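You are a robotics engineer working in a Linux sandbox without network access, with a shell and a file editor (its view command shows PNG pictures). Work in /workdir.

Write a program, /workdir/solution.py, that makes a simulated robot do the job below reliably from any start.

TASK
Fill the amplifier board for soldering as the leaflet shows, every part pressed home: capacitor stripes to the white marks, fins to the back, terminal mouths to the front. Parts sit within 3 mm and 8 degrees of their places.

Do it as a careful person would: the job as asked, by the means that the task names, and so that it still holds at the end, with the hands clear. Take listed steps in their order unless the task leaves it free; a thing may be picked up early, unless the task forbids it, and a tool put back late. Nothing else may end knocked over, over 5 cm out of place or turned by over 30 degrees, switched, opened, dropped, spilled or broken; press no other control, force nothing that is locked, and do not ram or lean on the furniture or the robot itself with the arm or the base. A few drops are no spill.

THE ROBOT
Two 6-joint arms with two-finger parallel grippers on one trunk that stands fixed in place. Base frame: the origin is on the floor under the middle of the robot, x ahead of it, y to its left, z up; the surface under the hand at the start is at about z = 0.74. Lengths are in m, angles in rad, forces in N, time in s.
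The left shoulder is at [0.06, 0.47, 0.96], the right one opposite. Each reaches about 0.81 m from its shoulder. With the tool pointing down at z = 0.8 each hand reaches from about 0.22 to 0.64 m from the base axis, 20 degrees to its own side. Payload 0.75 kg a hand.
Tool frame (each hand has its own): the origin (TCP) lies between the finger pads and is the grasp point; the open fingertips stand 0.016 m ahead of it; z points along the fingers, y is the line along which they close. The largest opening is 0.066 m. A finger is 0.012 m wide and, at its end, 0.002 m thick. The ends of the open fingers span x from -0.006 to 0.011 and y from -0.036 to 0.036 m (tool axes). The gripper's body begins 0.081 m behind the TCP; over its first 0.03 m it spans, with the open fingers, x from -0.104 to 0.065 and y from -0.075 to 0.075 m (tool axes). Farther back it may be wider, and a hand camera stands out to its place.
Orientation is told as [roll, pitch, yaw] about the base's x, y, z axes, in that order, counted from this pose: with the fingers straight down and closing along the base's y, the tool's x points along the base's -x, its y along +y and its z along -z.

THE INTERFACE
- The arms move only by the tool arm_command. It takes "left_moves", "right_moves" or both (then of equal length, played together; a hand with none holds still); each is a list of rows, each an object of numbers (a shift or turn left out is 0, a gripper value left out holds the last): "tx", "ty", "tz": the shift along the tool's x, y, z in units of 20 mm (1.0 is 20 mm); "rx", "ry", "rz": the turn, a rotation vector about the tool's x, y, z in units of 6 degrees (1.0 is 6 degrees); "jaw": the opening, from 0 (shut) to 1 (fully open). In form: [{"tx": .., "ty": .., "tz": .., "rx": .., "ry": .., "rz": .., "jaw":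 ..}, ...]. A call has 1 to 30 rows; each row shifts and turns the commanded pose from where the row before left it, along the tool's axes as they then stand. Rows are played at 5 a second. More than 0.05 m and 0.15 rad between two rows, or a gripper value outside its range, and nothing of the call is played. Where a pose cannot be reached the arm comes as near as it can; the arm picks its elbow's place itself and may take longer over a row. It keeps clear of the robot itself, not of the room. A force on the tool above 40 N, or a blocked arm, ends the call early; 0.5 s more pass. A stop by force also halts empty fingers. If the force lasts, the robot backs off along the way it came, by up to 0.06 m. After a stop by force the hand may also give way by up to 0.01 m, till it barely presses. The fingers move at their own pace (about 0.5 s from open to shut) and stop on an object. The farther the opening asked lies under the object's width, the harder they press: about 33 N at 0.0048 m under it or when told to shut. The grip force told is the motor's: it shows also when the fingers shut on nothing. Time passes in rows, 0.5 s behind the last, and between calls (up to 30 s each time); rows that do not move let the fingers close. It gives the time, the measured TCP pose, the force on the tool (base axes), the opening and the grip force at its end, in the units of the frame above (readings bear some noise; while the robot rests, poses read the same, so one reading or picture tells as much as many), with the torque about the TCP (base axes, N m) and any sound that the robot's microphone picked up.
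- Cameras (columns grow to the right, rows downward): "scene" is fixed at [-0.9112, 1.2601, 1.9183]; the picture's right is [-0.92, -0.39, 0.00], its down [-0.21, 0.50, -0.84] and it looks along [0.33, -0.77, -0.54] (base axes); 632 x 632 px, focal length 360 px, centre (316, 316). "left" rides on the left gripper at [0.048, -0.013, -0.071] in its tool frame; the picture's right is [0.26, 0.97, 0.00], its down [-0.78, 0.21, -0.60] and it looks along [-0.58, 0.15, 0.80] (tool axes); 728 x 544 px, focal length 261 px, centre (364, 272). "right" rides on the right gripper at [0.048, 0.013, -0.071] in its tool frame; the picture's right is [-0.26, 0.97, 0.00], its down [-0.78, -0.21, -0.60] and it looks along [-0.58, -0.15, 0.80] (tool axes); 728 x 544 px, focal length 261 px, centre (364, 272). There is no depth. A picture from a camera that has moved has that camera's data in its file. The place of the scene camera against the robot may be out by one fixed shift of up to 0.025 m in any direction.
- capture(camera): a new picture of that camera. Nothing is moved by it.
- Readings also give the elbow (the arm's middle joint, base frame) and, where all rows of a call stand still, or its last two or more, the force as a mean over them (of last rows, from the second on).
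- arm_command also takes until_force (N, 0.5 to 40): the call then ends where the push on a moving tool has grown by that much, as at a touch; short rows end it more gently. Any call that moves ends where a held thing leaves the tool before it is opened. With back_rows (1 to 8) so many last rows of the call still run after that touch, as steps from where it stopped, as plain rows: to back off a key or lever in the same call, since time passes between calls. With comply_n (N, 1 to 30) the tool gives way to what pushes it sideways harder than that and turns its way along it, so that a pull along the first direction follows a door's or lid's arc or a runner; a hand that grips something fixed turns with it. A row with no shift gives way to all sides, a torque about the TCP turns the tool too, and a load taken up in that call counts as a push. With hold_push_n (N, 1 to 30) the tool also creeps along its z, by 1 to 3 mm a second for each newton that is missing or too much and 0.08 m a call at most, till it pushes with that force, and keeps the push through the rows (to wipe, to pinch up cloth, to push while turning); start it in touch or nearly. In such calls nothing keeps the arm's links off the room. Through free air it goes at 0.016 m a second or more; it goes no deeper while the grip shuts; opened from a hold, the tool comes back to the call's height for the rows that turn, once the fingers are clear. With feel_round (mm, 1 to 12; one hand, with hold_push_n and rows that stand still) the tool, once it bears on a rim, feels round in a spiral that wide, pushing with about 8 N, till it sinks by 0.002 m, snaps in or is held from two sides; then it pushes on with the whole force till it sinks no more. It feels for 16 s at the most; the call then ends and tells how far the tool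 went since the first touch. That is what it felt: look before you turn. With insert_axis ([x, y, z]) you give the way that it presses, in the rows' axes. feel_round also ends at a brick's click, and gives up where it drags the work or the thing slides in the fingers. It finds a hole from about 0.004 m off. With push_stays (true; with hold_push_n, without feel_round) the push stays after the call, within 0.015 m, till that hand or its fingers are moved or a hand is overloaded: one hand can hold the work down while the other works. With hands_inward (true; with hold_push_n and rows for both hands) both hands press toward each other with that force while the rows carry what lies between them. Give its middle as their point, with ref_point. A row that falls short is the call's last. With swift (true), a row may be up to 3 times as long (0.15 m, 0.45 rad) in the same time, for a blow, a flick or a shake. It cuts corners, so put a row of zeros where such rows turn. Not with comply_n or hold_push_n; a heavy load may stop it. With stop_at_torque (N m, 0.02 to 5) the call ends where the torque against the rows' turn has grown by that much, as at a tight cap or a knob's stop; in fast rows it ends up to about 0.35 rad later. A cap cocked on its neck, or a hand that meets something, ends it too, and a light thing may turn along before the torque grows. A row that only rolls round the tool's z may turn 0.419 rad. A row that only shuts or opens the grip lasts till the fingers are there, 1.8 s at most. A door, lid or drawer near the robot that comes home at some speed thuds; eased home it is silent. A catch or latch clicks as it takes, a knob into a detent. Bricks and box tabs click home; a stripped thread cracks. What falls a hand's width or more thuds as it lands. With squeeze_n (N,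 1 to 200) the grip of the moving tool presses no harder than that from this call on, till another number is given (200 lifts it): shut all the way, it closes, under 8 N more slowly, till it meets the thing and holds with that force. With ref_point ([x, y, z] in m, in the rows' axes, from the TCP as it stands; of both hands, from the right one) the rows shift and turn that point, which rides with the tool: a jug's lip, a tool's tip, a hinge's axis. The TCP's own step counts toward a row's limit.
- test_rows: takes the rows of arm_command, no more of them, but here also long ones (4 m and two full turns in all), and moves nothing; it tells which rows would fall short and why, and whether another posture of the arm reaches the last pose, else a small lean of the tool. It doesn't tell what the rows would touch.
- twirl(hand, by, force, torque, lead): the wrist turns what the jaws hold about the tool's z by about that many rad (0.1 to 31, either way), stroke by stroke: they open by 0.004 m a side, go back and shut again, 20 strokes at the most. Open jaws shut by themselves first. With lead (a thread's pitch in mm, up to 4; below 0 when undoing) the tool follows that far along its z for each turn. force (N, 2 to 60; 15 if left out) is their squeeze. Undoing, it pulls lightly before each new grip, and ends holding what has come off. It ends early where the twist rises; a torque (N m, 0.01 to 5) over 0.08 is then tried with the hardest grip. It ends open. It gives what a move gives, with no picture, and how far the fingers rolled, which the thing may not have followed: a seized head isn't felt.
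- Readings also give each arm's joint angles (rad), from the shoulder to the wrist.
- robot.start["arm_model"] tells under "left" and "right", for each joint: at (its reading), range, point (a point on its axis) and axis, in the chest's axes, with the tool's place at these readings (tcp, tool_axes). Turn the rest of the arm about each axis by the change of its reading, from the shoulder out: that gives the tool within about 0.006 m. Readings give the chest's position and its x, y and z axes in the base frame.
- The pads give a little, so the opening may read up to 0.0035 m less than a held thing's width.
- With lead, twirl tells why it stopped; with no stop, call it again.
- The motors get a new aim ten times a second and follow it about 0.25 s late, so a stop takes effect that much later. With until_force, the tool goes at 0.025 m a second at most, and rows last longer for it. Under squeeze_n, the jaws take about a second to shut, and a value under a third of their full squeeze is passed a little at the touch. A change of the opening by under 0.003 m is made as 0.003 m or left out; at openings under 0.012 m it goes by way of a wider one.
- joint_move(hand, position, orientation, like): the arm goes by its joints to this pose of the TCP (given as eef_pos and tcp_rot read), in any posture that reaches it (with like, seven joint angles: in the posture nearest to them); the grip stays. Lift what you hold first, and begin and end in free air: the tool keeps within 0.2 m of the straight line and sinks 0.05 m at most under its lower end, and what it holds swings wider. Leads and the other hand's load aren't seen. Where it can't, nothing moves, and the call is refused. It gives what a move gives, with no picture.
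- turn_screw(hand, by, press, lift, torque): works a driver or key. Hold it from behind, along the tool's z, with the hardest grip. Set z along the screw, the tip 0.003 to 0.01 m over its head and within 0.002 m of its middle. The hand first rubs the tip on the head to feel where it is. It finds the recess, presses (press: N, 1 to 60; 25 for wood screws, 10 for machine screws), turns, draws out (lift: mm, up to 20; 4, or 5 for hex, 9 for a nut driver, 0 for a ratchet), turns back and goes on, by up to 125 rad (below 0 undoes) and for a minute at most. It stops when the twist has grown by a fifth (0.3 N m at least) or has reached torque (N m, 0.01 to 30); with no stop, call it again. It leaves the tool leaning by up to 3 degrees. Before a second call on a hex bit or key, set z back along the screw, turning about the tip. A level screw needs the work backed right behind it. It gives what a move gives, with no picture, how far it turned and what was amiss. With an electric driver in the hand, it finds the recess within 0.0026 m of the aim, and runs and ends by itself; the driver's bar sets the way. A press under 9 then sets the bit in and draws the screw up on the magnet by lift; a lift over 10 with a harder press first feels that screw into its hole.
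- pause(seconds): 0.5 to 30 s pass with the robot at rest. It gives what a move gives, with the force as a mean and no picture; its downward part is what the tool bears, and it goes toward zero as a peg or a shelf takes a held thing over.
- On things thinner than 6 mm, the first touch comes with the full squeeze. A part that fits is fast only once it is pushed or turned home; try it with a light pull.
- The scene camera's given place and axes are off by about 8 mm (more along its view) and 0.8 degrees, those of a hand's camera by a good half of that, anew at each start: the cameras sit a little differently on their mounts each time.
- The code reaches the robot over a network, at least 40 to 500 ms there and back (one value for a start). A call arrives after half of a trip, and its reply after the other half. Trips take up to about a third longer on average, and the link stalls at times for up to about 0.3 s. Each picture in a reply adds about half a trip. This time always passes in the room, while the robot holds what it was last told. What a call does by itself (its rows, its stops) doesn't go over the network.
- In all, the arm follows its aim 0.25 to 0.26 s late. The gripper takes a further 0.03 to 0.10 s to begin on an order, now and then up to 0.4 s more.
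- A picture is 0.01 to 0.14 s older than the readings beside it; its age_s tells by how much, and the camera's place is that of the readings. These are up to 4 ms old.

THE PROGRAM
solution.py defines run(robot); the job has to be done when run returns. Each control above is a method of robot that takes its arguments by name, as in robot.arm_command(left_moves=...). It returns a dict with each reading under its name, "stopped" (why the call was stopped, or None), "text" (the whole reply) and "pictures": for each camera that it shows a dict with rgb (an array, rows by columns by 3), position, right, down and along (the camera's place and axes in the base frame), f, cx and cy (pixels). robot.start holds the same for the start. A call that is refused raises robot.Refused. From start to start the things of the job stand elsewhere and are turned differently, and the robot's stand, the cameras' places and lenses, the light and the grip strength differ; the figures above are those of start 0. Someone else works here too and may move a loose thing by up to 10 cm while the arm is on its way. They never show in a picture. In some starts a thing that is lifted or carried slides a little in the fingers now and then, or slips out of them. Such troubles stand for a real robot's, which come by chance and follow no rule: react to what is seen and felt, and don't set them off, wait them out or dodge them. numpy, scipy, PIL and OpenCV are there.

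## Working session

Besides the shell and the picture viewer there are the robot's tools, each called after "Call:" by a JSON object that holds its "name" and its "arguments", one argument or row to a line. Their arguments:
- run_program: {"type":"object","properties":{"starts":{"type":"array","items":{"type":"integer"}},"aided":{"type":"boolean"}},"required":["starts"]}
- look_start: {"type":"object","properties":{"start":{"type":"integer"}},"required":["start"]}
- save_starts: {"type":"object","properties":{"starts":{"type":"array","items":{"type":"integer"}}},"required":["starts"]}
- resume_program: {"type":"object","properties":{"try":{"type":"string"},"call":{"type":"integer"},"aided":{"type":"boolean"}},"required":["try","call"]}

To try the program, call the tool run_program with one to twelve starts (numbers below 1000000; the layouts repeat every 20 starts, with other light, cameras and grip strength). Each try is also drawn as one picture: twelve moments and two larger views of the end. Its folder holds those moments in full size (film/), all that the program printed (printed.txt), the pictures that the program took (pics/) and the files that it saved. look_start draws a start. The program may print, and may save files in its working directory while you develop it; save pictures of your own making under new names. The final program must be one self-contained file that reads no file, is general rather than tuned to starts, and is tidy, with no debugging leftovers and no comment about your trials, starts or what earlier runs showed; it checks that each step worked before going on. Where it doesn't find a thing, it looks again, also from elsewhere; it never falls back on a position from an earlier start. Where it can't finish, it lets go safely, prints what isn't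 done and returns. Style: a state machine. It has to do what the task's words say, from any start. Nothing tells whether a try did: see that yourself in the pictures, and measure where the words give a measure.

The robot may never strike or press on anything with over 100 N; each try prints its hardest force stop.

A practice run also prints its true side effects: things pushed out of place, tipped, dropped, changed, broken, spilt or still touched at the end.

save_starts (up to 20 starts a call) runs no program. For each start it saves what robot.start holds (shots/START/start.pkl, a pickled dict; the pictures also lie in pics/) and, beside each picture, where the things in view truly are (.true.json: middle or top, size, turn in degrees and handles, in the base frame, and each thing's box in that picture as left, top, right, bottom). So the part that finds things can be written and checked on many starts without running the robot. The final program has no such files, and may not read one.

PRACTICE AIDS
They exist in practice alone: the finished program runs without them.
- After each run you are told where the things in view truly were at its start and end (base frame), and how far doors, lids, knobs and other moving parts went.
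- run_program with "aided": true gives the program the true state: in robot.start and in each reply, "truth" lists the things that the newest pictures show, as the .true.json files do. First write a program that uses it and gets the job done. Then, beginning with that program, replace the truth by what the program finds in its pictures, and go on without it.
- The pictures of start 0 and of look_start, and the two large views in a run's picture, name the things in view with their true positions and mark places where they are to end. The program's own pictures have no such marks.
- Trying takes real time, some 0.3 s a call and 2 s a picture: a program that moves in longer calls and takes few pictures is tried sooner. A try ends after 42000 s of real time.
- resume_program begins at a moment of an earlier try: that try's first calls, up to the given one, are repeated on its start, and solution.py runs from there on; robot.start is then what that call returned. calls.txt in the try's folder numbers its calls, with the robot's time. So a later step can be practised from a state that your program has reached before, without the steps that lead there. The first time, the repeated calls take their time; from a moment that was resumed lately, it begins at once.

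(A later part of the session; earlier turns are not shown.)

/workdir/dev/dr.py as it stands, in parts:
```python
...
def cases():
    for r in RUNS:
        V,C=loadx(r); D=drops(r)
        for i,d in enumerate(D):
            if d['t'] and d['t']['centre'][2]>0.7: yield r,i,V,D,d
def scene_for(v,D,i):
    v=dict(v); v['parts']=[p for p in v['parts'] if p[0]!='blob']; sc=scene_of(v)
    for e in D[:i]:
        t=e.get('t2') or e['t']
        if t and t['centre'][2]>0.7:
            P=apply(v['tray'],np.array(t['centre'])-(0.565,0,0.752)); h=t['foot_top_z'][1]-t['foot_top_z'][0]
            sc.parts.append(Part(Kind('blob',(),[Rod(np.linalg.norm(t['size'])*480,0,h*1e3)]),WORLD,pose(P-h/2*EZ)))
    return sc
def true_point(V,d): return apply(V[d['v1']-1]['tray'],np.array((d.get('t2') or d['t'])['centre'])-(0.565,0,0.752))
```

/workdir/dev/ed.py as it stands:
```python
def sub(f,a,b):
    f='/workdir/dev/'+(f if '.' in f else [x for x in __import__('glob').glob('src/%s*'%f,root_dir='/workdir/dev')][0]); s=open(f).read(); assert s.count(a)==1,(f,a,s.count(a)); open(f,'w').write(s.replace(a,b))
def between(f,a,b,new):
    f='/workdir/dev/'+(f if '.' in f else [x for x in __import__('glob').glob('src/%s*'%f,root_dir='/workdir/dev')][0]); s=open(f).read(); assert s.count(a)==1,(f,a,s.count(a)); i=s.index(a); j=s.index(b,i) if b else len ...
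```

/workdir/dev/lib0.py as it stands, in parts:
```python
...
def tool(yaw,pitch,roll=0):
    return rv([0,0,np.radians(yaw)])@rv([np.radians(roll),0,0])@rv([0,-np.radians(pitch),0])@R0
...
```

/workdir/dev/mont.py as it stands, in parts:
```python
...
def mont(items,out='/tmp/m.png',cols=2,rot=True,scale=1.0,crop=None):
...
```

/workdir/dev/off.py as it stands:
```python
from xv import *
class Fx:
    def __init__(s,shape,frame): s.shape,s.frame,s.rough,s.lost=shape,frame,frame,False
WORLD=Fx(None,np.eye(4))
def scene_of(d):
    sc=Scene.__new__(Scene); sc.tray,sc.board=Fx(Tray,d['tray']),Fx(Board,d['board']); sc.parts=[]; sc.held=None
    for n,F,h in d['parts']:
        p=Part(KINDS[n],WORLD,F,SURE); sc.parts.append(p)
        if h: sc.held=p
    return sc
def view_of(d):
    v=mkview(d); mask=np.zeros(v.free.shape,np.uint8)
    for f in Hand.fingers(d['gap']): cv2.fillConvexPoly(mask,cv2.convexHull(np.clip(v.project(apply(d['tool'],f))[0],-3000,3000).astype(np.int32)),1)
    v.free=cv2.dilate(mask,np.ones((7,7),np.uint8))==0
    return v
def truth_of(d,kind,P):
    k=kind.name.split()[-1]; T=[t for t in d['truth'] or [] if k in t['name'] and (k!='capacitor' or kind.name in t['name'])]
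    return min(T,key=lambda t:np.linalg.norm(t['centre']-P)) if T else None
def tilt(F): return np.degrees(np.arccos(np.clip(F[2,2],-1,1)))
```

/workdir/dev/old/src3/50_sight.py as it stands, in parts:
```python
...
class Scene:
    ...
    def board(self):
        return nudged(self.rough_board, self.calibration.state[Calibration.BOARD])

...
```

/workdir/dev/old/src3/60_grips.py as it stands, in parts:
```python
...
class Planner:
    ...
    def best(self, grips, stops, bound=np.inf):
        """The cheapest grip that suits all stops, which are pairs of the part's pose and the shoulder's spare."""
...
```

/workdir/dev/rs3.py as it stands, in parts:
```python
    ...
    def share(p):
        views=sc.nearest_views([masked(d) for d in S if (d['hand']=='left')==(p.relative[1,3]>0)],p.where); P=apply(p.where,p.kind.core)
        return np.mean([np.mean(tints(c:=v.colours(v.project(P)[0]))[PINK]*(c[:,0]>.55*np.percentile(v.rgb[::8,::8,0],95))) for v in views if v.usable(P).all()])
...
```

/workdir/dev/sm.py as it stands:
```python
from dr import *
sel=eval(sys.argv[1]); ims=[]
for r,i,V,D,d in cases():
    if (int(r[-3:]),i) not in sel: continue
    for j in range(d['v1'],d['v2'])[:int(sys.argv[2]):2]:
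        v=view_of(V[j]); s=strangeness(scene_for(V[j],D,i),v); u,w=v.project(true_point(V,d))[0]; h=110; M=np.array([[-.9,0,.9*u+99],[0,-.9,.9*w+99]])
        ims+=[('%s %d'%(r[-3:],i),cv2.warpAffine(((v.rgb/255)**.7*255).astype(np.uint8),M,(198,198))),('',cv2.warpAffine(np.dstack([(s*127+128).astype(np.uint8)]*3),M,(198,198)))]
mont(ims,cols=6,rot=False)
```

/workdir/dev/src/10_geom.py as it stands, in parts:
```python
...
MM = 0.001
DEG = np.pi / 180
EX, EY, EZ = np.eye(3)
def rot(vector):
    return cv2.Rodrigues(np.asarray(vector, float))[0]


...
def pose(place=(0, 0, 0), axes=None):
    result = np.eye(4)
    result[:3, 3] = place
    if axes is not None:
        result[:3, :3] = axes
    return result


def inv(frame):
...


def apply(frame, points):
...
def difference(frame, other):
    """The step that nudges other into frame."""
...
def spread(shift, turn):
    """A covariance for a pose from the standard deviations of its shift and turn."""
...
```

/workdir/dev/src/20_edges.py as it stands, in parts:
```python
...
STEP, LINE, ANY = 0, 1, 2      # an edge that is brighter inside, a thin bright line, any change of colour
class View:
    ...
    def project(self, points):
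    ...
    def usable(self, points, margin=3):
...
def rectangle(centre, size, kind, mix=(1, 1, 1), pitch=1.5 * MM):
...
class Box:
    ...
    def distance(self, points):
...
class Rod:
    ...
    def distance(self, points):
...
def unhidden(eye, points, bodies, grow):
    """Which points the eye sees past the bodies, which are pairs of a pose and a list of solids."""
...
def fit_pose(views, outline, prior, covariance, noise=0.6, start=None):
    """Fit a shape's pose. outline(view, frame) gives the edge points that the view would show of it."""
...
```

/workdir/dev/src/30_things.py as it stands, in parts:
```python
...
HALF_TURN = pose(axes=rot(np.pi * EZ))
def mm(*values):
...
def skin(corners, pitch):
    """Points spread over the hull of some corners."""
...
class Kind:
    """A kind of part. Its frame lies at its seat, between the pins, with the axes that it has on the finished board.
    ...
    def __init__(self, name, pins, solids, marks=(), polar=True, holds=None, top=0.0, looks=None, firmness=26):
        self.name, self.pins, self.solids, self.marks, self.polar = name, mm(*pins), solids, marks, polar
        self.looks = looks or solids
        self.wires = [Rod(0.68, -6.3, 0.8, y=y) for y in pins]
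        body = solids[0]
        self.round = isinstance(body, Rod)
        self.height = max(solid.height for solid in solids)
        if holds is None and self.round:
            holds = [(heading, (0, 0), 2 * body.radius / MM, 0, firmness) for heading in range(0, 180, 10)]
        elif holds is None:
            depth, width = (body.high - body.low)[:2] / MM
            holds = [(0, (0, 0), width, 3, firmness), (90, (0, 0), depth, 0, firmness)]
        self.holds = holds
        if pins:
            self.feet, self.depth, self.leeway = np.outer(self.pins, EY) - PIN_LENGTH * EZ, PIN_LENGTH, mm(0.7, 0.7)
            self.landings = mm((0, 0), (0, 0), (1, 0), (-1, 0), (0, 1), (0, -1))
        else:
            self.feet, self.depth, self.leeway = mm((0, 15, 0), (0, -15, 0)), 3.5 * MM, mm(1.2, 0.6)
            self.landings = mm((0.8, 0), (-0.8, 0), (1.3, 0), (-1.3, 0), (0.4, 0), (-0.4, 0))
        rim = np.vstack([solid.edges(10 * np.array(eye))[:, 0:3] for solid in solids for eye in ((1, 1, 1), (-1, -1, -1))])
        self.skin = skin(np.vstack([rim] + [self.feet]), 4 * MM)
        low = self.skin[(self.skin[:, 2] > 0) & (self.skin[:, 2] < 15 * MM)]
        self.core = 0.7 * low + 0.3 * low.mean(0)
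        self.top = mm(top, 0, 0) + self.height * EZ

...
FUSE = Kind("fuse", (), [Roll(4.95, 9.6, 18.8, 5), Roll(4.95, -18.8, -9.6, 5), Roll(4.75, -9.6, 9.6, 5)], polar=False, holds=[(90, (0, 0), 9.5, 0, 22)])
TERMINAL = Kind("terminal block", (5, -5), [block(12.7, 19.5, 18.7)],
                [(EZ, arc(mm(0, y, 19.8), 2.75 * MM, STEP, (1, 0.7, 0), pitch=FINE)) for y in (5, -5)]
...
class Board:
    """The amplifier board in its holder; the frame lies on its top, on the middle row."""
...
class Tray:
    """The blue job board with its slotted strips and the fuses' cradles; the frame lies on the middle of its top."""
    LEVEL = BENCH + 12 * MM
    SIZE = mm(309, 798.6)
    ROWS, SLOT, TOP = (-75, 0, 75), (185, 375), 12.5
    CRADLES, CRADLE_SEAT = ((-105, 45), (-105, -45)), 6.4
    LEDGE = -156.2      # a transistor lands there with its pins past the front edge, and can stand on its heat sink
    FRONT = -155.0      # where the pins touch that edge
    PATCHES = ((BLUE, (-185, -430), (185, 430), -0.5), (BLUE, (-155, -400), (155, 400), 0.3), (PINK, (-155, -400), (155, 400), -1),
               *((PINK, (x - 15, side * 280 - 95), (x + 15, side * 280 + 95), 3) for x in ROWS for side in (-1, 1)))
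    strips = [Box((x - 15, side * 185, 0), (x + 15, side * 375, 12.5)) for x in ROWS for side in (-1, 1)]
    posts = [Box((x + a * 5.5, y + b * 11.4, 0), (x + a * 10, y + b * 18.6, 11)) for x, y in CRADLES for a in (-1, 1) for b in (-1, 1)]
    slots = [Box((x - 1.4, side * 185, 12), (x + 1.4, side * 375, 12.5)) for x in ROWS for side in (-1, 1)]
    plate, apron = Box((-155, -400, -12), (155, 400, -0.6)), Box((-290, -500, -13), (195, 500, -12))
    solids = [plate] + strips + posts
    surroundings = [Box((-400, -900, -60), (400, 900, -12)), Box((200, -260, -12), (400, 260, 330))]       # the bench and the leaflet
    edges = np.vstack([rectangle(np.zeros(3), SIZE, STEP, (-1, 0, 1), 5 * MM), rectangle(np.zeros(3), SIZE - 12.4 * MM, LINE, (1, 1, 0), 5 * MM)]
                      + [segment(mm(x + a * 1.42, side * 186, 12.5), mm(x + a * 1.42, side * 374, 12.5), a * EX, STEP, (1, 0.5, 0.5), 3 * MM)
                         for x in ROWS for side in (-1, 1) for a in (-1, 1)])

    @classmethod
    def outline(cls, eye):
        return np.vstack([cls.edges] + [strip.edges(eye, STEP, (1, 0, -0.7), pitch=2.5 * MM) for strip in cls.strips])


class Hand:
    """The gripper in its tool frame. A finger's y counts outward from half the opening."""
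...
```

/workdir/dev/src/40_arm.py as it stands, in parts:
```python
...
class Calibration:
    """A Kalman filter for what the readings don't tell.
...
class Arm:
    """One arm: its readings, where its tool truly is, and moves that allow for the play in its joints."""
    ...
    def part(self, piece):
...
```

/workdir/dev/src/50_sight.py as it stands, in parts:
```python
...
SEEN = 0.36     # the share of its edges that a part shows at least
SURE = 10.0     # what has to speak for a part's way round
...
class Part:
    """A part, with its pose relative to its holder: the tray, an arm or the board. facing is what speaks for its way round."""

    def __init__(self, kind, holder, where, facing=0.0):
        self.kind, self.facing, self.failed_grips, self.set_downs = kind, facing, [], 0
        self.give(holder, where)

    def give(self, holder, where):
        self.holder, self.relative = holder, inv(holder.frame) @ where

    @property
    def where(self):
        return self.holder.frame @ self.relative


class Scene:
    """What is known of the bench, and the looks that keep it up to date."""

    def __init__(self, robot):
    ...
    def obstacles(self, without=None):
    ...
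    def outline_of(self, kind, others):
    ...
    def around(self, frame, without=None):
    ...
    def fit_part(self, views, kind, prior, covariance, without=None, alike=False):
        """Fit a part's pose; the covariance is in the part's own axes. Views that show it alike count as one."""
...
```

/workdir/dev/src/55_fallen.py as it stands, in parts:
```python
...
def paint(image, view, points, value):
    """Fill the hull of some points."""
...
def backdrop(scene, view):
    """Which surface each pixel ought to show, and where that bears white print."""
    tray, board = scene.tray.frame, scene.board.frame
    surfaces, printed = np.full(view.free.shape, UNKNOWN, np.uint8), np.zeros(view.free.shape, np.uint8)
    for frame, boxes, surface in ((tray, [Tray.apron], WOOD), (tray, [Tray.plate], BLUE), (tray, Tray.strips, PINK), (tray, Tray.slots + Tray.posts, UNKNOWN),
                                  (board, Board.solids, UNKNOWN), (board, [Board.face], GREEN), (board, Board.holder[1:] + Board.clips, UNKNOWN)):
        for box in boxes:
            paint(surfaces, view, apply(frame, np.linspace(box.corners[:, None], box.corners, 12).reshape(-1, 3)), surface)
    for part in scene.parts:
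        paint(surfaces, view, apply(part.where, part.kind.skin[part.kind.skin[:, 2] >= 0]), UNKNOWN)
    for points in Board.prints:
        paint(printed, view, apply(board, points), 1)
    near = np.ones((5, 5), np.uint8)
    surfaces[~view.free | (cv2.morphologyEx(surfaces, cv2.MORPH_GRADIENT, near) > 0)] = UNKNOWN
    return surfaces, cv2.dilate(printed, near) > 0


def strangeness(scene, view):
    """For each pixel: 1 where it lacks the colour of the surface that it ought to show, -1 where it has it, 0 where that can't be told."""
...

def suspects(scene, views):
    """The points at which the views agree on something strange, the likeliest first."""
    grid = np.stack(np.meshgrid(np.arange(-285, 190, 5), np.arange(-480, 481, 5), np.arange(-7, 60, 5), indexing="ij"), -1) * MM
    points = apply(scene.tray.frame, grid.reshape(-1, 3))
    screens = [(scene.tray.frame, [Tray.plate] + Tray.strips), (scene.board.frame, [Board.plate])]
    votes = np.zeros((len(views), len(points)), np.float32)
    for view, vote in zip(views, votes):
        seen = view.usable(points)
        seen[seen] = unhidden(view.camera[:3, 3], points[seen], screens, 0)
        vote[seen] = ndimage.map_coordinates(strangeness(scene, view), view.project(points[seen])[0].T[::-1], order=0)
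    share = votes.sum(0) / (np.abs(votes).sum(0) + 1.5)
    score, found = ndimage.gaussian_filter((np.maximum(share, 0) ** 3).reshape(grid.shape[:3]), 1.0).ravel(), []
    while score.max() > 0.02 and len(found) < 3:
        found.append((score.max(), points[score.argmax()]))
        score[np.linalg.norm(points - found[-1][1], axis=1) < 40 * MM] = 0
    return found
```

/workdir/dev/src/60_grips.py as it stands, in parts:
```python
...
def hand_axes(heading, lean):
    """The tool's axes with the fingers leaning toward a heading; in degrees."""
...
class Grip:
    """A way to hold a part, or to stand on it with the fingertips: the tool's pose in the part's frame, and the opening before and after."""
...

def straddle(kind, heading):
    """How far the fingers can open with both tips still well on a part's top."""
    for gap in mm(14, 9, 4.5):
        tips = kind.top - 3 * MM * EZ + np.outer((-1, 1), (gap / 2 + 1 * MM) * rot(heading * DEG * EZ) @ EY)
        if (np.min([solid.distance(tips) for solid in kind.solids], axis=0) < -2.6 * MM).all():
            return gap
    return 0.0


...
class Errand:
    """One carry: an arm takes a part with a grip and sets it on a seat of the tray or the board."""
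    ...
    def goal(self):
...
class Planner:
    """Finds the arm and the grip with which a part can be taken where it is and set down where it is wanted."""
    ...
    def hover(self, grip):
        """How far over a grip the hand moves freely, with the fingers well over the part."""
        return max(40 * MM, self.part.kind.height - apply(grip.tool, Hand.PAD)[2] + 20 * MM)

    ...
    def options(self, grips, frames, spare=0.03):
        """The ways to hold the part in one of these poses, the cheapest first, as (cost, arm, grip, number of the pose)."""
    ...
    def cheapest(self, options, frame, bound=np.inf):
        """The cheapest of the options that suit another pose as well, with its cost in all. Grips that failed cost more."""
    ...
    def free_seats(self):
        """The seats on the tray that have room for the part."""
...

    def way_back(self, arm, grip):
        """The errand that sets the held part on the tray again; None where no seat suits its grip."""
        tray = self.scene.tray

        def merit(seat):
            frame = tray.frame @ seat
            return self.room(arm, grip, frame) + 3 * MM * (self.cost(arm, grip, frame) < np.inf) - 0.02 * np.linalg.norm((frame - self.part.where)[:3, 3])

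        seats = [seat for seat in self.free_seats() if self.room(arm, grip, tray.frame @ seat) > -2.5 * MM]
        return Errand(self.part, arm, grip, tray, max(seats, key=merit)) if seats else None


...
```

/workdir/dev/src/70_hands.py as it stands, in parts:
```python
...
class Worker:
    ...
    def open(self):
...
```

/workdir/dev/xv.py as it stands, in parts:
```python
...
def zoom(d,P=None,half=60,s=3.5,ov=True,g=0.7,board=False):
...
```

```bash
cd /workdir/dev; sed -i 's/(195, 500, -12))/(168, 500, -12))/' src/30_things.py; sed -i 's/np.arange(-285, 190, 5)/np.arange(-285, 175, 5)/' src/55_fallen.py; ./py su.py
```

```text
210 0 fuse [-255   -4   -6] 0.07[145  40   3] 0.07[-150  140    3] 0.06[-160   40   23]
210 3 slim [ -27 -133   49] 0.07[-155 -145    3] 0.07[-155 -220    3] 0.06[-155   20   -7]
212 6 tran [ 88 -58   8] 0.30[  75 -350   38] 0.21[105 -55   8] 0.08[ 145 -355    3]
213 3 resi [46 74 47] 0.08[140 330   8] 0.07[145  70   3] 0.07[140 290   8]
215 2 coil [-37  30  48] 0.16[-105   20   13] 0.14[-40  25  48] 0.07[145 -35   3]
215 6 tran [-128   99    8] 0.06[ 145 -370    3] 0.06[-105  -60    3] 0.06[-135   90   18]
215 8 big  [168  94   8] 0.44[ 30 355  13] 0.17[-105   20   13] 0.16[ 10 345  48]
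216 5 resi [ -27 -210   13] 0.08[ 140 -365    8] 0.07[ 140 -290    8] 0.07[-155 -225    3]
216 6 slim [ -20 -191   15] 0.08[ 140 -370    8] 0.07[ 140 -300    8] 0.07[-150 -245    8]
[55  2  1  0  0  0  0  0  0  6] [0.079 0.222 0.303] [0.087 0.149 0.218] 2.106811761856079
```

```bash
cd /workdir/dev; cat > /tmp/e.py <<'E'
from ed import *
between('55',"def suspects(scene, views):",None,'''def filled(scene, views, points):
    """How well the views agree that something strange is at these points, from -1 to 1."""
    screens = [(scene.tray.frame, [Tray.plate] + Tray.strips), (scene.board.frame, [Board.plate])]
    votes = np.zeros((len(views), len(points)), np.float32)
    for view, vote in zip(views, votes):
        seen = view.usable(points)
        seen[seen] = unhidden(view.camera[:3, 3], points[seen], screens, 0)
        vote[seen] = ndimage.map_coordinates(strangeness(scene, view), view.project(points[seen])[0].T[::-1], order=0)
    votes = np.minimum(votes, 2 * votes)
    return votes.sum(0) / (np.abs(votes).sum(0) + 1.5)


def lattice(*ranges):
    return np.stack(np.meshgrid(*(np.arange(*each) * MM for each in ranges), indexing="ij"), -1)


def suspects(scene, views):
    """The few points at which a fallen part may lie, the likeliest first."""
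    grid = lattice((-285, 175, 5), (-480, 481, 5), (-7, 60, 5))
    points, found = apply(scene.tray.frame, grid.reshape(-1, 3)), []
    score = ndimage.gaussian_filter(np.maximum(filled(scene, views, points), 0).reshape(grid.shape[:3]) ** 3, 1.0).ravel()
    while score.max() > 0.02 and len(found) < 3:
        found.append((score.max(), points[score.argmax()]))
        score[np.linalg.norm(points - found[-1][1], axis=1) < 40 * MM] = 0
    return found


def rough_poses(scene, views, kind, point):
    """Different poses near a point in which a part fills the strange space, the best first."""
    grid, random, count = point + lattice(*[(-42, 42.1, 1.5)] * 3), np.random.default_rng(0), 400
    points = grid.reshape(-1, 3)
    field = filled(scene, views, points)
    for frame, solids in scene.obstacles():
        field[np.any([solid.distance(apply(inv(frame), points)) < -0.5 * MM for solid in solids], axis=0)] = -1.5
    field, middle = ndimage.gaussian_filter(field.reshape(grid.shape[:3]), 0.8), kind.flesh.mean(0)
    places, turns = point + random.normal(0, 5 * MM, (count, 3)), Rotation.random(count, random_state=0).as_matrix()
    merits = np.full(count, -np.inf)
    for scale in np.geomspace(1, 0.1, 80):
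        moved = places + random.normal(0, 4 * MM * scale, (count, 3))
        turned = Rotation.from_rotvec(random.normal(0, 20 * DEG * scale, (count, 3))).as_matrix() @ turns
        cells = ((kind.flesh - middle) @ turned.transpose(0, 2, 1) + (moved - points[0])[:, None]) / (1.5 * MM)
        merit = ndimage.map_coordinates(field, cells.transpose(2, 0, 1), order=1, cval=-1).mean(1)
        better = merit > merits
        places[better], turns[better], merits[better] = moved[better], turned[better], merit[better]
    poses = []
    for i in np.argsort(-merits):
        frame = pose(places[i], turns[i]) @ pose(-middle)
        if merits[i] > max(0.7 * merits.max(), 0) and all(np.trace(frame[:3, :3].T @ other[:3, :3]) < 1 + 2 * np.cos(30 * DEG) for other in poses):
            poses.append(frame)
    return poses[:24]


def find_fallen(scene, views, kind, point):
    """The fit of a part that lies any way up near a point; None where there is none."""
    doubt = spread(1.5 * MM, np.array([7, 7, 15 if kind.round else 7]) * DEG)
    fits = sorted((scene.fit_part(views, kind, frame, doubt) for frame in rough_poses(scene, views, kind, point)), key=lambda fit: -fit.evidence)
    return fits
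''')
sub('30',"        self.top = mm(top, 0, 0)","""        inner = np.random.default_rng(0).uniform(self.skin.min(0), self.skin.max(0), (1000, 3))
        self.flesh = inner[np.any([solid.distance(inner) < 0 for solid in solids], axis=0)][:200]
        self.top = mm(top, 0, 0)""")
sub('55',"""    for points in Board.prints:
        paint(printed, view, apply(board, points), 1)
""","""    for fixture in (scene.tray, scene.board):
        for points in fixture.shape.prints:
            paint(printed, view, apply(fixture.frame, points), 1)
""")
sub('30',"    edges = np.vstack([rectangle(np.zeros(3), SIZE, STEP, (-1, 0, 1), 5 * MM), rectangle(np.zeros(3), SIZE - 12.4 * MM, LINE, (1, 1, 0), 5 * MM)]","""    border = rectangle(np.zeros(3), SIZE - 12.4 * MM, LINE, (1, 1, 0), 5 * MM)
    prints = np.split(border[:, 0:3], np.flatnonzero(np.diff(border[:, 6:9], axis=0).any(1)) + 1)
    edges = np.vstack([rectangle(np.zeros(3), SIZE, STEP, (-1, 0, 1), 5 * MM), border]""")
E
./py /tmp/e.py; cat > lo.py <<'E'
from dr import *
import time
from multiprocessing import Pool
def errs(k,F,t,P):
    lo,hi=k.skin.min(0),k.skin.max(0); c=apply(F,(lo+hi)/2); ax=-F[:3,1]
    dy=(np.degrees(np.arctan2(ax[1],ax[0]))-t['yaw']+180)%360-180
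    if not k.polar: dy=(dy+90)%180-90
    return np.linalg.norm(c-P)*1e3,0 if k is FUSE else tilt(F)-t['tilt'],dy*np.hypot(*ax[:2])
def one(c):
    r,i,V,D,d=c; k=KINDS[d['kind']]; W=V[d['v1']:d['v2']]; t=d.get('t2') or d['t']; P=true_point(V,d)
    sc=scene_for(W[-1],D,i); t0=time.time(); fits=find_fallen(sc,[view_of(v) for v in W],k,P+np.random.default_rng(i).normal(0,.004,3))
    if not fits: return (r,i),None,'%s %d %s none'%(r[-3:],i,k.name[:4]),True
    f=fits[0]; e=errs(k,f.frame,t,P)
    def far(g): return min(np.linalg.norm(difference(g.frame@S,f.frame)[3:]) for S in (np.eye(4),HALF_TURN)[:2-k.polar])>.3 and k is not FUSE
    g=next((g for g in fits if far(g)),None); bad=e[0]>4 or abs(e[1])>6 or abs(e[2])>8
    return (r,i),f.frame,'%s %d %s n%d ev %.0f/%.0f ag %.2f err %.1f t%.0f y%.0f %.0fs'%(r[-3:],i,k.name[:4],len(fits),f.evidence,g.evidence if g else 0,f.agreement,*e,time.time()-t0),bad
if __name__=='__main__':
    cv2.setNumThreads(1); CS=[c for c in cases() if len(sys.argv)<2 or (int(c[0][-3:]),c[1]) in eval(sys.argv[1])]
    def job(j): return one(CS[j])
    R=Pool(2).map(job,range(len(CS)),1); pickle.dump({a:b for a,b,_,_ in R},open('/tmp/lo.pkl','wb')); open('/tmp/lo.txt','w').write('\n'.join(x[2] for x in R))
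    for _,_,s,bad in R:
        if bad or len(sys.argv)>1: print(s)
    print(sum(not x[3] for x in R),'good of',len(R))
E
time OMP_NUM_THREADS=1 OPENBLAS_NUM_THREADS=1 ./py lo.py
```

```text
210 5 tran n24 ev 17/14 ag 0.36 err 10.3 t-42 y-172 4s
210 7 big  n24 ev 93/89 ag 0.52 err 0.9 t1 y-114 4s
212 2 resi none
212 6 tran n24 ev 18/-28 ag 0.33 err 8.4 t0 y179 7s
213 2 coil n24 ev 42/41 ag 0.37 err 7.0 t1 y-0 4s
214 7 tran n24 ev 157/18 ag 0.39 err 8.0 t6 y179 7s
215 8 big  n24 ev 78/16 ag 0.44 err 7.0 t-1 y81 3s
216 5 resi n3 ev -47/-59 ag 0.12 err 2.8 t54 y30 2s
216 6 slim none
55 good of 64
real	3m12.665s
user	6m2.747s
sys	0m11.915s
```

```bash
cd /workdir/dev; cat > lv.py <<'E'
from dr import *
sel=eval(sys.argv[1]); ims=[]; R=pickle.load(open('/tmp/lo.pkl','rb'))
for r,i,V,D,d in cases():
    if (int(r[-3:]),i) not in sel: continue
    for j in (list(range(d['v1'],d['v2']))*2)[:6]:
        v=dict(V[j]); F=R.get((r,i)); v['parts']=[] if F is None else [(d['kind'],F,False)]
        ims.append(('%s %d'%(r[-3:],i),zoom(v,true_point(V,d),half=60,s=1.6)))
mont(ims,cols=6,rot=False)
E
./py lv.py "[(212,2),(213,2),(214,7),(210,7),(216,5)]"; awk '{print $3,$6,$8}' /tmp/lo.txt | sort | tr '\n' ';'
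```

```text
big 115/115 0.40;big 168/129 0.49;big 206/137 0.49;big 256/193 0.56;big 265/188 0.54;big 277/186 0.53;big 336/257 0.62;big 346/270 0.60;big 78/16 0.44;big 93/89 0.52;coil 155/150 0.51;coil 192/138 0.52;coil 42/41 0.37;fuse 105/0 0.49;fuse 116/0 0.50;fuse 165/0 0.53;fuse 88/0 0.68;medi 103/64 0.48;medi 109/93 0.47;medi 149/95 0.61;medi 157/94 0.49;medi 159/127 0.57;medi 164/143 0.51;medi 172/113 0.53;medi 174/135 0.55;medi 189/151 0.61;medi 191/138 0.54;rect 47/2 0.35;rela 214/180 0.58;rela 241/184 0.65;rela 244/221 0.63;rela 258/227 0.64;rela 259/225 0.59;resi  ;resi -47/-59 0.12;resi 177/-103 0.52;resi 199/189 0.72;resi 209/177 0.72;resi 209/184 0.64;resi 232/177 0.66;resi 276/229 0.71;slim  ;slim 106/88 0.49;slim 126/83 0.54;slim 126/98 0.55;slim 132/95 0.56;slim 184/126 0.60;term 168/86 0.51;term 178/112 0.49;term 199/136 0.53;term 296/214 0.59;tran 131/-136 0.39;tran 157/18 0.39;tran 17/14 0.36;tran 18/-28 0.33;tran 219/-82 0.45;tran 228/48 0.48;tran 240/101 0.43;tran 257/53 0.44;tran 280/-115 0.47;tran 320/-159 0.56;tran 325/35 0.49;tran 462/166 0.54;tran 52/-141 0.33;
```

View /tmp/m.png

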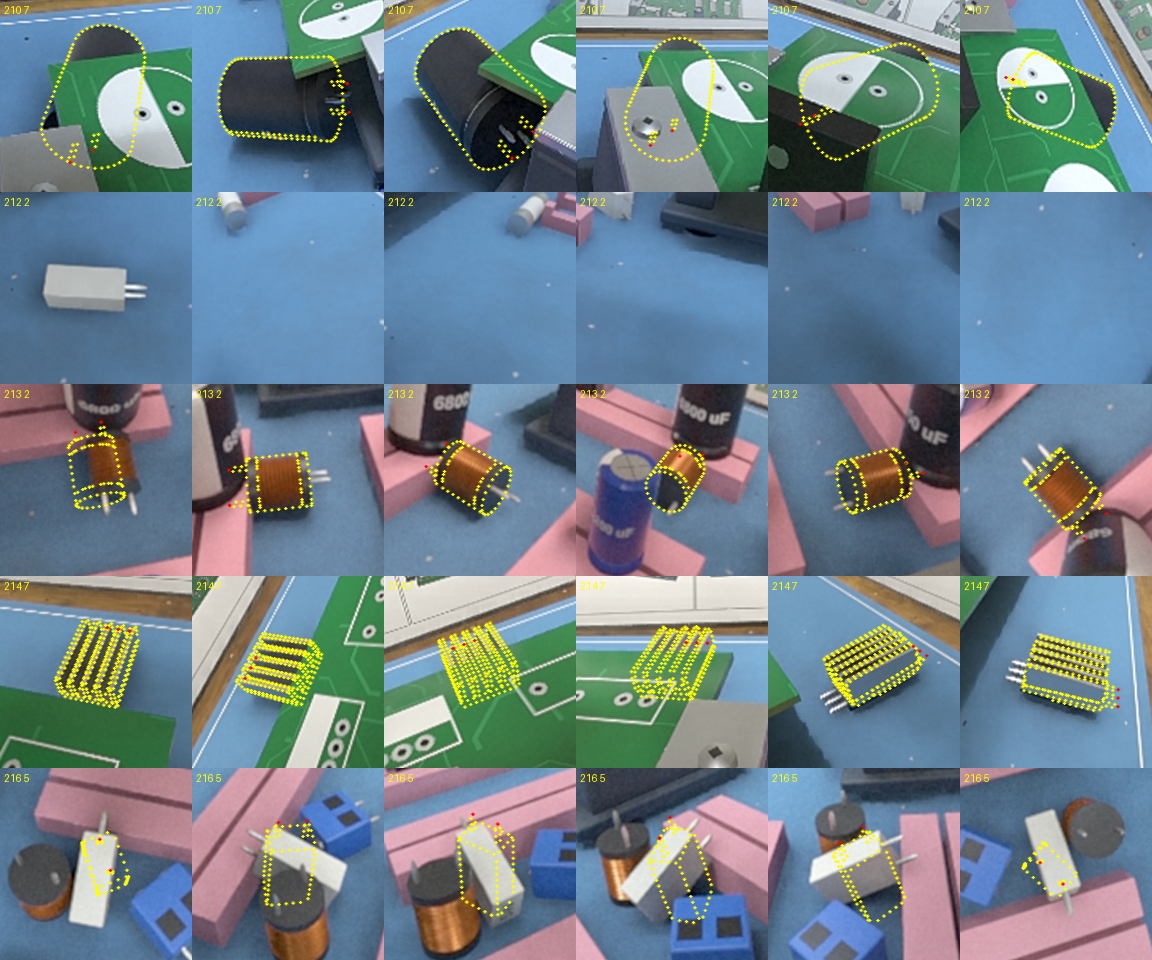

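```bash
cd /workdir/dev; cat > /tmp/e.py <<'E'
from ed import *
between('55',"    doubt = spread(1.5 * MM, np.array([7",None,'''    def best(frames, doubt):
        return sorted((scene.fit_part(views, kind, frame, doubt) for frame in frames), key=lambda fit: -fit.evidence)

    fits = best(rough_poses(scene, views, kind, point), spread(1.5 * MM, 7 * DEG))
    if not fits or kind is FUSE:
        return fits
    turns = (rot(roll * DEG * EZ) @ rot(flip * DEG * EX) for roll in range(0, 360, 30 if kind.round else 180) for flip in (0, 180))
    return best((fits[0].frame @ pose(kind.middle, turn) @ pose(-kind.middle) for turn in turns), spread(0.7 * MM, np.array([3, 3, 12 if kind.round else 3]) * DEG))
''')
sub('55',"poses[:24]","poses[:16]")
sub('55',"    field, middle = ndimage.gaussian_filter(field.reshape(grid.shape[:3]), 0.8), kind.flesh.mean(0)\n","    field = ndimage.gaussian_filter(field.reshape(grid.shape[:3]), 0.8)\n")
sub('55',"(kind.flesh - middle)","(kind.flesh - kind.middle)")
sub('55',"@ pose(-middle)","@ pose(-kind.middle)")
sub('30',"        self.top = mm(top, 0, 0)","""        self.middle = (body.low + body.high) / 2 if isinstance(body, Box) else self.height / 2 * EZ
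        self.top = mm(top, 0, 0)""")
sub('dr.py',"            if d['t'] and d['t']['centre'][2]>0.7: yield","            if d.get('t2') and np.linalg.norm(np.subtract(d['t2']['centre'],d['t']['centre']))>.05: d['t2']=None\n            if d['t'] and d['t']['centre'][2]>0.7: yield")
E
./py /tmp/e.py; sed -i 's/exec python3/OMP_NUM_THREADS=1 OPENBLAS_NUM_THREADS=1 exec python3/' py; ./py lo.py; awk '{print $3,$6,$8}' /tmp/lo.txt | sort | grep -E "^(big|coil|medi|slim)" | tr '\n' ';'
```

```text
210 5 tran n4 ev 26/22 ag 0.45 err 5.7 t49 y7 3s
212 2 resi none
213 2 coil n24 ev 41/40 ag 0.37 err 7.0 t2 y-2 5s
213 3 resi n4 ev 174/72 ag 0.53 err 7.3 t0 y-1 3s
214 7 tran n4 ev 449/388 ag 0.57 err 7.2 t0 y180 7s
216 5 resi n4 ev -9/-17 ag 0.26 err 6.4 t-80 y-1 3s
216 6 slim none
216 9 tran n4 ev -124/-175 ag 0.18 err 8.2 t8 y-6 7s
56 good of 64
big 115/104 0.58;big 146/120 0.54;big 179/128 0.50;big 181/74 0.46;big 209/149 0.49;big 257/192 0.56;big 265/189 0.54;big 282/184 0.54;big 337/257 0.62;big 346/270 0.60;coil 152/149 0.51;coil 219/205 0.56;coil 41/40 0.37;medi 103/64 0.49;medi 124/103 0.50;medi 149/109 0.61;medi 156/90 0.49;medi 158/127 0.57;medi 164/142 0.51;medi 170/116 0.53;medi 174/134 0.55;medi 190/149 0.62;medi 191/138 0.54;slim  ;slim 108/86 0.49;slim 124/98 0.54;slim 126/95 0.54;slim 132/97 0.56;slim 183/127 0.60;
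```

```bash
cd /workdir/dev; cat > /tmp/e.py <<'E'
from ed import *
between('55',"    def best(frames, doubt):",None,'''    fits = [scene.fit_part(views, kind, frame, spread(1.5 * MM, 7 * DEG)) for frame in rough_poses(scene, views, kind, point)]
    best = max(fits, key=lambda fit: fit.evidence, default=None)
    if best and kind is not FUSE:       # its marks and its pins tell the turns apart in which it looks much the same
        turns = (rot(roll * DEG * EZ) @ rot(flip * DEG * EX) for roll in range(0, 360, 30 if kind.round else 180) for flip in (0, 180))
        doubt = spread(0.7 * MM, np.array([3, 3, 12 if kind.round else 3]) * DEG)
        fits = [scene.fit_part(views, kind, best.frame @ pose(kind.middle, turn) @ pose(-kind.middle), doubt) for turn in turns]
        pins = np.vstack([apply(fit.frame, kind.feet + up * EZ) for fit in fits for up in mm(1.5, 2.5, 3.5, 4.5)])
        best = fits[np.argmax([fit.evidence for fit in fits] + 60 * filled(scene, views, pins).reshape(len(fits), -1).mean(1))]
    return best if best and best.agreement > SEEN else None
''')
sub('55',"poses[:16]","poses[:24]")
sub('lo.py',"    if not fits:","    fits=[fits] if fits else []\n    if not fits:")
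E
./py /tmp/e.py; ./py lo.py; ./py su.py
```

```text
210 5 tran n1 ev 26/0 ag 0.45 err 5.7 t49 y7 4s
211 2 resi n1 ev 184/0 ag 0.65 err 7.5 t-35 y0 4s
212 2 resi none
213 2 coil none
213 3 resi n1 ev 174/0 ag 0.53 err 7.3 t0 y-1 3s
214 7 tran n1 ev 449/0 ag 0.57 err 7.2 t0 y180 8s
216 5 resi none
216 6 slim none
216 9 tran none
55 good of 64
210 0 fuse [-255   -4   -6] 0.06[-105   60    3] 0.05[-150  140    3] 0.05[-160   40   23]
210 3 slim [ -27 -133   49] 0.06[-155 -165   -2] 0.06[-155   20   -7] 0.06[ -15 -130   48]
212 6 tran [ 88 -58   8] 0.28[  75 -350   33] 0.21[105 -55   8] 0.05[-155  -75    3]
213 3 resi [46 74 47] 0.06[-105   30    3] 0.05[-155  150    3] 0.05[-155  195    3]
215 2 coil [-37  30  48] 0.16[-105   20   13] 0.14[-40  25  48] 0.06[-105   60    8]
215 6 tran [-128   99    8] 0.06[-105  -60    3] 0.06[-135   90   18] 0.06[-145   60   53]
215 8 big  [168  94   8] 0.44[ 30 355  13] 0.16[-105   20   13] 0.15[  5 345  43]
216 5 resi [ -27 -210   13] 0.07[-155    5   -7] 0.07[-155  -95   -7] 0.07[-155  -55   -2]
216 6 slim [ -20 -191   15] 0.06[-105  -30    3] 0.05[-160  -20   28] 0.04[-160 -220   28]
[55  3  1  0  0  0  0  0  0  5] [0.078 0.221 0.302] [0.068 0.138 0.214] 2.211621291935444
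```

```bash
cd /workdir/dev; cat > /tmp/e.py <<'E'
from ed import *
between('55',"    field = filled(scene, views, points)","    places, turns =","    field = ndimage.gaussian_filter(filled(scene, views, points).reshape(grid.shape[:3]), 0.8)\n")
sub('55',"    return votes.sum(0) / (np.abs(votes).sum(0) + 1.5)\n","""    share = votes.sum(0) / (np.abs(votes).sum(0) + 1.5)
    for frame, solids in scene.obstacles():
        local = apply(inv(frame), points)
        share[np.any([solid.distance(local) < -0.5 * MM for solid in solids], axis=0)] = -1.5
    return share
""")
sub('55',"        best = fits[np.argmax(","        print(np.array([fit.evidence for fit in fits]).round(),filled(scene, views, pins).reshape(len(fits), -1).mean(1).round(2)*100)\n        best = fits[np.argmax(")
E
./py /tmp/e.py; ./py lo.py "[(211,2),(213,3),(214,7),(215,3),(216,2)]" 2>&1 | cut -c1-250; ./py sm.py "[(213,3),(214,7),(211,2)]" 6
```

```text
[209. 184. 203. 183.] [-27.  16. -27.  16.]
[233. 178. 221. 169.] [ 78. -52.  78. -52.]
[152. 149. 131. 149. 115. 149. 109. 148. 108. 149. 119. 149. 152. 148. 131. 149. 115. 149. 108. 149. 109. 149. 119. 149.] [  48. -150.   44. -150.   36. -150.   24. -150.   11. -150.   45. -150.   49. -150.   44. -150.   36. -150.   24. -150.   11. -
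[-17. 171.  72. 174.] [-53. -34. -19. -34.]
[ 92. 100. 449. 388.] [-75. -55.  11.  67.]
211 2 resi n1 ev 184/0 ag 0.65 err 7.5 t-35 y0 5s
213 3 resi n1 ev 174/0 ag 0.53 err 7.3 t0 y-1 4s
214 7 tran n1 ev 449/0 ag 0.57 err 7.2 t0 y180 10s
215 3 resi n1 ev 233/0 ag 0.67 err 0.6 t0 y-0 5s
216 2 coil n1 ev 152/0 ag 0.51 err 0.5 t-1 y1 7s
2 good of 5
```

View /tmp/m.png

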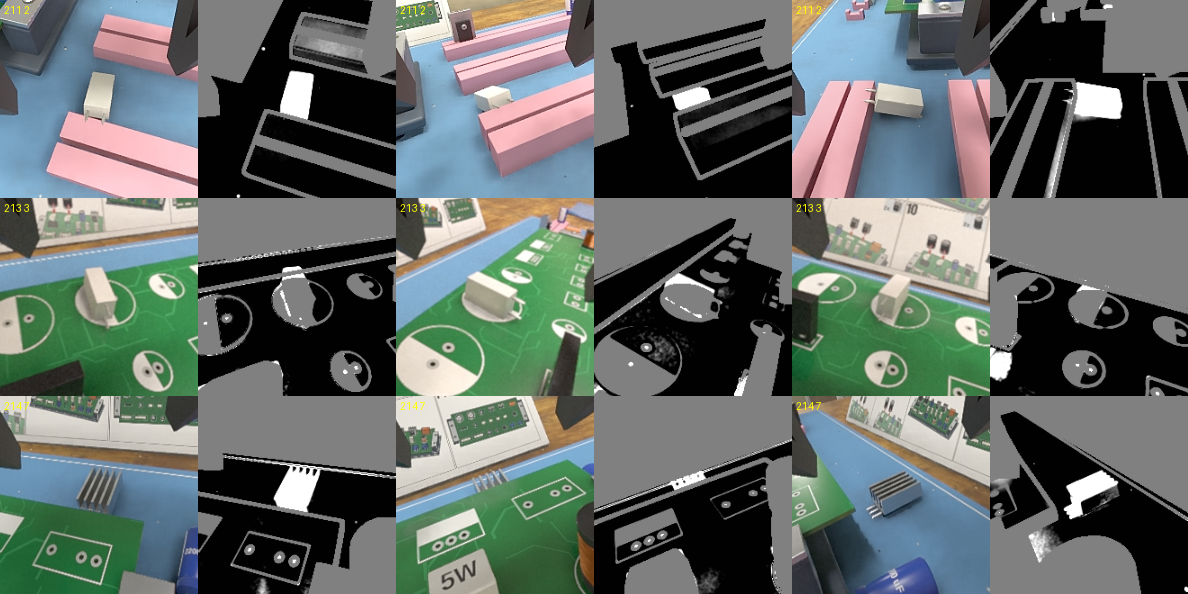

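```bash
cd /workdir/dev; cat > /tmp/e.py <<'E'
from ed import *
between('55',"        pins = np.vstack([apply(fit.frame","    return best if best",'''        if len(fits) < 5: print(np.array([fit.evidence for fit in fits]).round(), np.array([pins_seen(scene, views, kind, fit.frame) for fit in fits]).round(), end=" ")
        best = max(fits, key=lambda fit: fit.evidence + 2 * pins_seen(scene, views, kind, fit.frame))
''')
sub('55',"def find_fallen(",'''def pins_seen(scene, views, kind, frame):
    """What speaks for a part's pins being where they are in this pose."""
    def outline(view, frame):
        edges = scene.outline_of(kind, scene.around(frame))(view, frame)
        return edges[apply(inv(frame), edges[:, 0:3])[:, 2] < -1 * MM]

    return fit_pose(views, outline, frame, spread(0.3 * MM, 0.5 * DEG)).evidence


def find_fallen(''')
E
./py /tmp/e.py; sed -i 's/    return (r,i),f.frame,/    if len(sys.argv)>2: print(r[-3:],i,bad,flush=True)\n    return (r,i),f.frame,/' lo.py; ./py lo.py "[(211,2),(213,3),(214,7),(215,3),(212,3),(213,4),(216,4),(210,6),(212,5),(212,6),(213,7),(215,7),(217,2),(210,1),(213,1),(214,2)]" 1 2>&1 | grep -E "^\[|good" | cut -c1-250
```

```text
[240. 183. 165. 183.] [  0. -14.  -0.  -7.] 210 1 False
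[209. 184. 203. 183.] [17. -8. 16. -8.] 211 2 False
[ 471.  177. -125. -134.] [ 64. -22.  -0.  -0.] 210 6 False
[209. 176. 206. 175.] [ 30. -13.  31. -13.] 212 3 False
[229.  45. -87. -80.] [ 40. -19. -25.  -3.] 212 5 False
[157.  19. -61. -29.] [  4. -26.  -0.  -0.] 212 6 False
[259. 183. 224. 184.] [ 57. -22.  28. -22.] 213 1 False
[-17. 171.  72. 174.] [ -0. -12.   6. -12.] 213 3 True
[275. 230. 273. 226.] [ 34. -17.  35. -17.] 213 4 False
[ 70.   7. -24.   4.] [38. -5. -7. -7.] 214 2 False
[ 376.   94.  -94. -126.] [ 60. -20.  -0.  -0.] 213 7 False
[233. 178. 221. 169.] [ 29. -19.  29. -19.] 215 3 False
[ 92. 100. 449. 388.] [-20. -11.  -2.  36.] 214 7 False
[197. 187. 197. 188.] [ 4. -9.  4. -9.] 216 4 False
[ 322.   39. -233. -205.] [ 55. -25.  -0.  -0.] 215 7 False
[ 132.  -51. -200. -180.] [ 47. -28.  -0.  -0.] 217 2 False
15 good of 16
```

```bash
cd /workdir/dev; cat > /tmp/e.py <<'E'
from ed import *
between('55',"        if len(fits) < 5: print","        best = max(fits, key=lambda fit: fit.evidence + 2","")
sub('55',"fit.evidence + 2 * pins_seen","fit.evidence + 3 * pins_seen")
sub('50','''facing is what speaks for its way round."""

    def __init__(self, kind, holder, where, facing=0.0):
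        self.kind, self.facing, self.failed_grips, self.set_downs = kind, facing, [], 0
''','''facing is what speaks for its way round.

    It counts as fallen until it stands in a seat of the tray again.
    """

    def __init__(self, kind, holder, where, facing=0.0, fallen=False):
        self.kind, self.facing, self.fallen, self.failed_grips, self.set_downs = kind, facing, fallen, [], 0
''')
sub('50','''        return self.holder.frame @ self.relative
''','''        return self.holder.frame @ self.relative

    def top_over(self, point):
        """How far the part reaches over one of its own points."""
        return ((self.kind.skin - point) @ self.where[2, :3]).max()
''')
sub('60',"self.part.kind.height - apply(grip.tool, Hand.PAD)[2] + 20 * MM","self.part.top_over(apply(grip.tool, Hand.PAD)) + 20 * MM")
sub('60',"def straddle(",'''def fallen_grips(kind, up):
    """The grips from above on a part that lies with this direction of its own up, the best first. A thin part is taken by the very fingertips."""
    grips = []
    for (heading, middle, width, cost, _), turn, lean in product(kind.holds + [FUSE_ENDS] * (kind is FUSE), (0, 180), range(-180, 180, 6)):
        axes = hand_axes(heading + turn, lean)
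        slant, skew = np.arccos(np.clip(-up @ axes[:, 2], -1, 1)) / DEG, np.arcsin(min(abs(up @ axes[:, 1]), 1)) / DEG
        if slant < 62 and skew < (22 if kind.round else 40):
            heights = [5] if kind is FUSE else np.linspace(10, kind.height / MM - 7, 3)
            grips += [Grip(pose(mm(*middle, height) + lift * MM * up, axes) @ pose(-Hand.PAD), width * MM, cost + 0.2 * slant + skew + 6 * lift)
                      for height in heights for lift in (0, 1.5, 3, 4.5) if kind.thickness / MM / 2 + lift < 10 or not lift]
    return sorted(grips, key=lambda grip: grip.cost)


def straddle(''')
sub('30',"        self.top = mm(top, 0, 0)","        self.thickness = np.ptp(self.skin, axis=0).min()\n        self.top = mm(top, 0, 0)")
sub('30','TERMINAL = Kind(','FUSE_ENDS = (0, (0, 0), 37.6, 20, 0)       # a hold for a fuse that isn\'t in its clips\nTERMINAL = Kind(')
sub('60',"    def way_back(",'''    def move(self, takes, seats):
        """The cheapest errand to one of these seats of the tray, or None."""
        errand, bound, tray = None, np.inf, self.scene.tray
        for seat in seats:
            take, bound = self.cheapest([take for take in takes if seat[2, :3] @ take[2].tool[:3, 2] < -0.45], tray.frame @ seat, bound)
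            errand = Errand(self.part, take[1], take[2], tray, seat) if take else errand
        return errand

    def way_back(''')
E
./py /tmp/e.py; ./py lo.py | tail -8; cp /tmp/lo.pkl lo.pkl; cat > pk.py <<'E'
from dr import *
import time
from multiprocessing import Pool
class Rob: pass
def full_scene(r,v,D,i,blobs=False):
    rob=Rob(); rob.start=pickle.load(open('/workdir/shots/%d/start.pkl'%(int(r[-3:])%20),'rb')); sc=scene_for(v,D,i if blobs else 0); sc.calibration=Calibration(); sc.arms=[Arm(rob,n,sc.calibration) for n in('left','right')]
    return sc
def wd(T): R=T[:3,:3]; return 'h%.0f l%.0f s%.0f'%(np.degrees(np.arctan2(-R[0,1],R[1,1])),np.degrees(np.arcsin(-R[2,0])),np.degrees(np.arcsin(R[2,1])))
R=pickle.load(open('lo.pkl','rb'))
def one(c):
    r,i,V,D,d=c; k=KINDS[d['kind']]; F=R[(r,i)]; sc=full_scene(r,V[d['v2']-1],D,i); t0=time.time()
    if k is FUSE: F=F@pose(5*MM*EZ,rot(np.arctan2(F[2,0],F[2,2])*EY))@pose(-5*MM*EZ)
    p=Part(k,WORLD,F,SURE,True); sc.parts.append(p); pl=Planner(sc,p)
    s='%s %d %s %s t%.0f pins%.0f: '%(r[-3:],i,k.name[:4],(apply(inv(sc.tray.frame),F[:3,3])*1e3).astype(int),tilt(F),np.degrees(np.arctan2(-F[1,2],-F[0,2])))
    takes=pl.options(fallen_grips(k,F[2,:3]),[F]); e=pl.rescue() if hasattr(pl,'rescue') else pl.move(takes,pl.free_seats())
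    s+='%d '%len(takes)
    if e: s+='%s %s -> %s %s'%(e.arm.name[0],wd(F@e.grip.tool),(e.seat[:2,3]*1e3).astype(int),wd(e.goal@e.grip.tool))
    return s+' %.0fs'%(time.time()-t0),0 if not takes else 1 if not e else 2 if e.seat[2,2]<.5 else 3
if __name__=='__main__':
    CS=[c for c in cases() if R.get(c[:2]) is not None and (len(sys.argv)<3 or (int(c[0][-3:]),c[1]) in eval(sys.argv[2]))]
    def job(j): return one(CS[j])
    O=Pool(2).map(job,range(len(CS)),1); open('/tmp/pk.txt','w').write('\n'.join(x[0] for x in O))
    for s,g in sorted(O,key=lambda x:x[1]):
        if g<int(sys.argv[1]): print(s)
    print(np.bincount([g for _,g in O]))
E
time ./py pk.py 3
```

```text
210 5 tran n1 ev 26/0 ag 0.45 err 5.7 t49 y7 5s
212 2 resi none
213 2 coil none
213 3 resi n1 ev 174/0 ag 0.53 err 7.3 t0 y-1 4s
216 5 resi none
216 6 slim none
216 9 tran none
57 good of 64
210 1 rela [ 109 -171    5] t55 pins14: 0  1s
210 2 slim [-29 198   6] t91 pins-90: 0  8s
210 3 slim [ -35 -136   50] t99 pins-155: 0  2s
210 5 tran [ 75 -17  18] t139 pins-167: 0  0s
210 7 big  [ 66 127  15] t91 pins153: 0  1s
211 5 tran [ 98 248  17] t90 pins150: 0  1s
212 1 rela [  28 -180    6] t90 pins123: 0  0s
212 3 resi [  98 -163    4] t90 pins-57: 0  2s
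212 5 tran [ 52 169  17] t90 pins176: 0  1s
212 6 tran [ 77 -58  13] t90 pins-177: 0  0s
213 1 rela [  41 -305    6] t90 pins99: 0  1s
214 4 medi [ 36 183   8] t91 pins-118: 0  0s
214 5 medi [  60 -164    8] t91 pins172: 0  1s
214 7 tran [ 97 -99   2] t89 pins179: 0  0s
215 1 rela [  39 -305   12] t91 pins59: 0  1s
215 3 resi [-47 169   4] t90 pins2: 0  5s
215 8 big  [167 112   7] t90 pins91: 0  0s
216 4 resi [ 31 226   4] t48 pins-11: 0  4s
217 2 tran [102 241  13] t90 pins-179: 0  1s
217 3 tran [ 105 -151   13] t91 pins-179: 0  0s
210 4 medi [ 30 181   8] t91 pins170: 1  1s
210 6 tran [ 109 -237   13] t91 pins-125: 21  1s
210 8 big  [ 25 217  13] t65 pins-178: 169  2s
211 1 term [ -23 -120   46] t91 pins-161: 17  1s
211 2 resi [ -56 -199   12] t107 pins-173: 203  2s
211 4 medi [ 27 221  32] t180 pins-128: 386  6s
211 7 big  [ 79 163  14] t91 pins-169: 9  1s
212 0 fuse [-88  62   0] t0 pins-91: 5  1s
213 5 medi [  31 -348   32] t180 pins-94: 695  8s
213 6 medi [-62 199  24] t123 pins-167: 207  2s
213 7 tran [ 114 -152   13] t90 pins-138: 8  0s
213 8 big  [ 68 347  28] t91 pins-129: 203  1s
214 0 term [ -48 -170   10] t70 pins-152: 63  1s
214 1 rela [  26 -206    6] t90 pins174: 89  1s
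214 2 rect [  8 178  28] t143 pins83: 65  1s
214 8 big  [ 43 317  14] t90 pins84: 6  1s
214 9 big  [ 80 161  14] t90 pins-167: 4  1s
215 7 tran [  93 -208   13] t91 pins-178: 39  0s
216 1 term [ -39 -243    6] t91 pins-129: 5  1s
216 2 coil [ -35 -195   20] t179 pins-167: 597  8s
217 5 big  [100 118  14] t90 pins168: 1  1s
[20 21  0 18]
real	1m6.019s
user	2m0.723s
sys	0m0.404s
```

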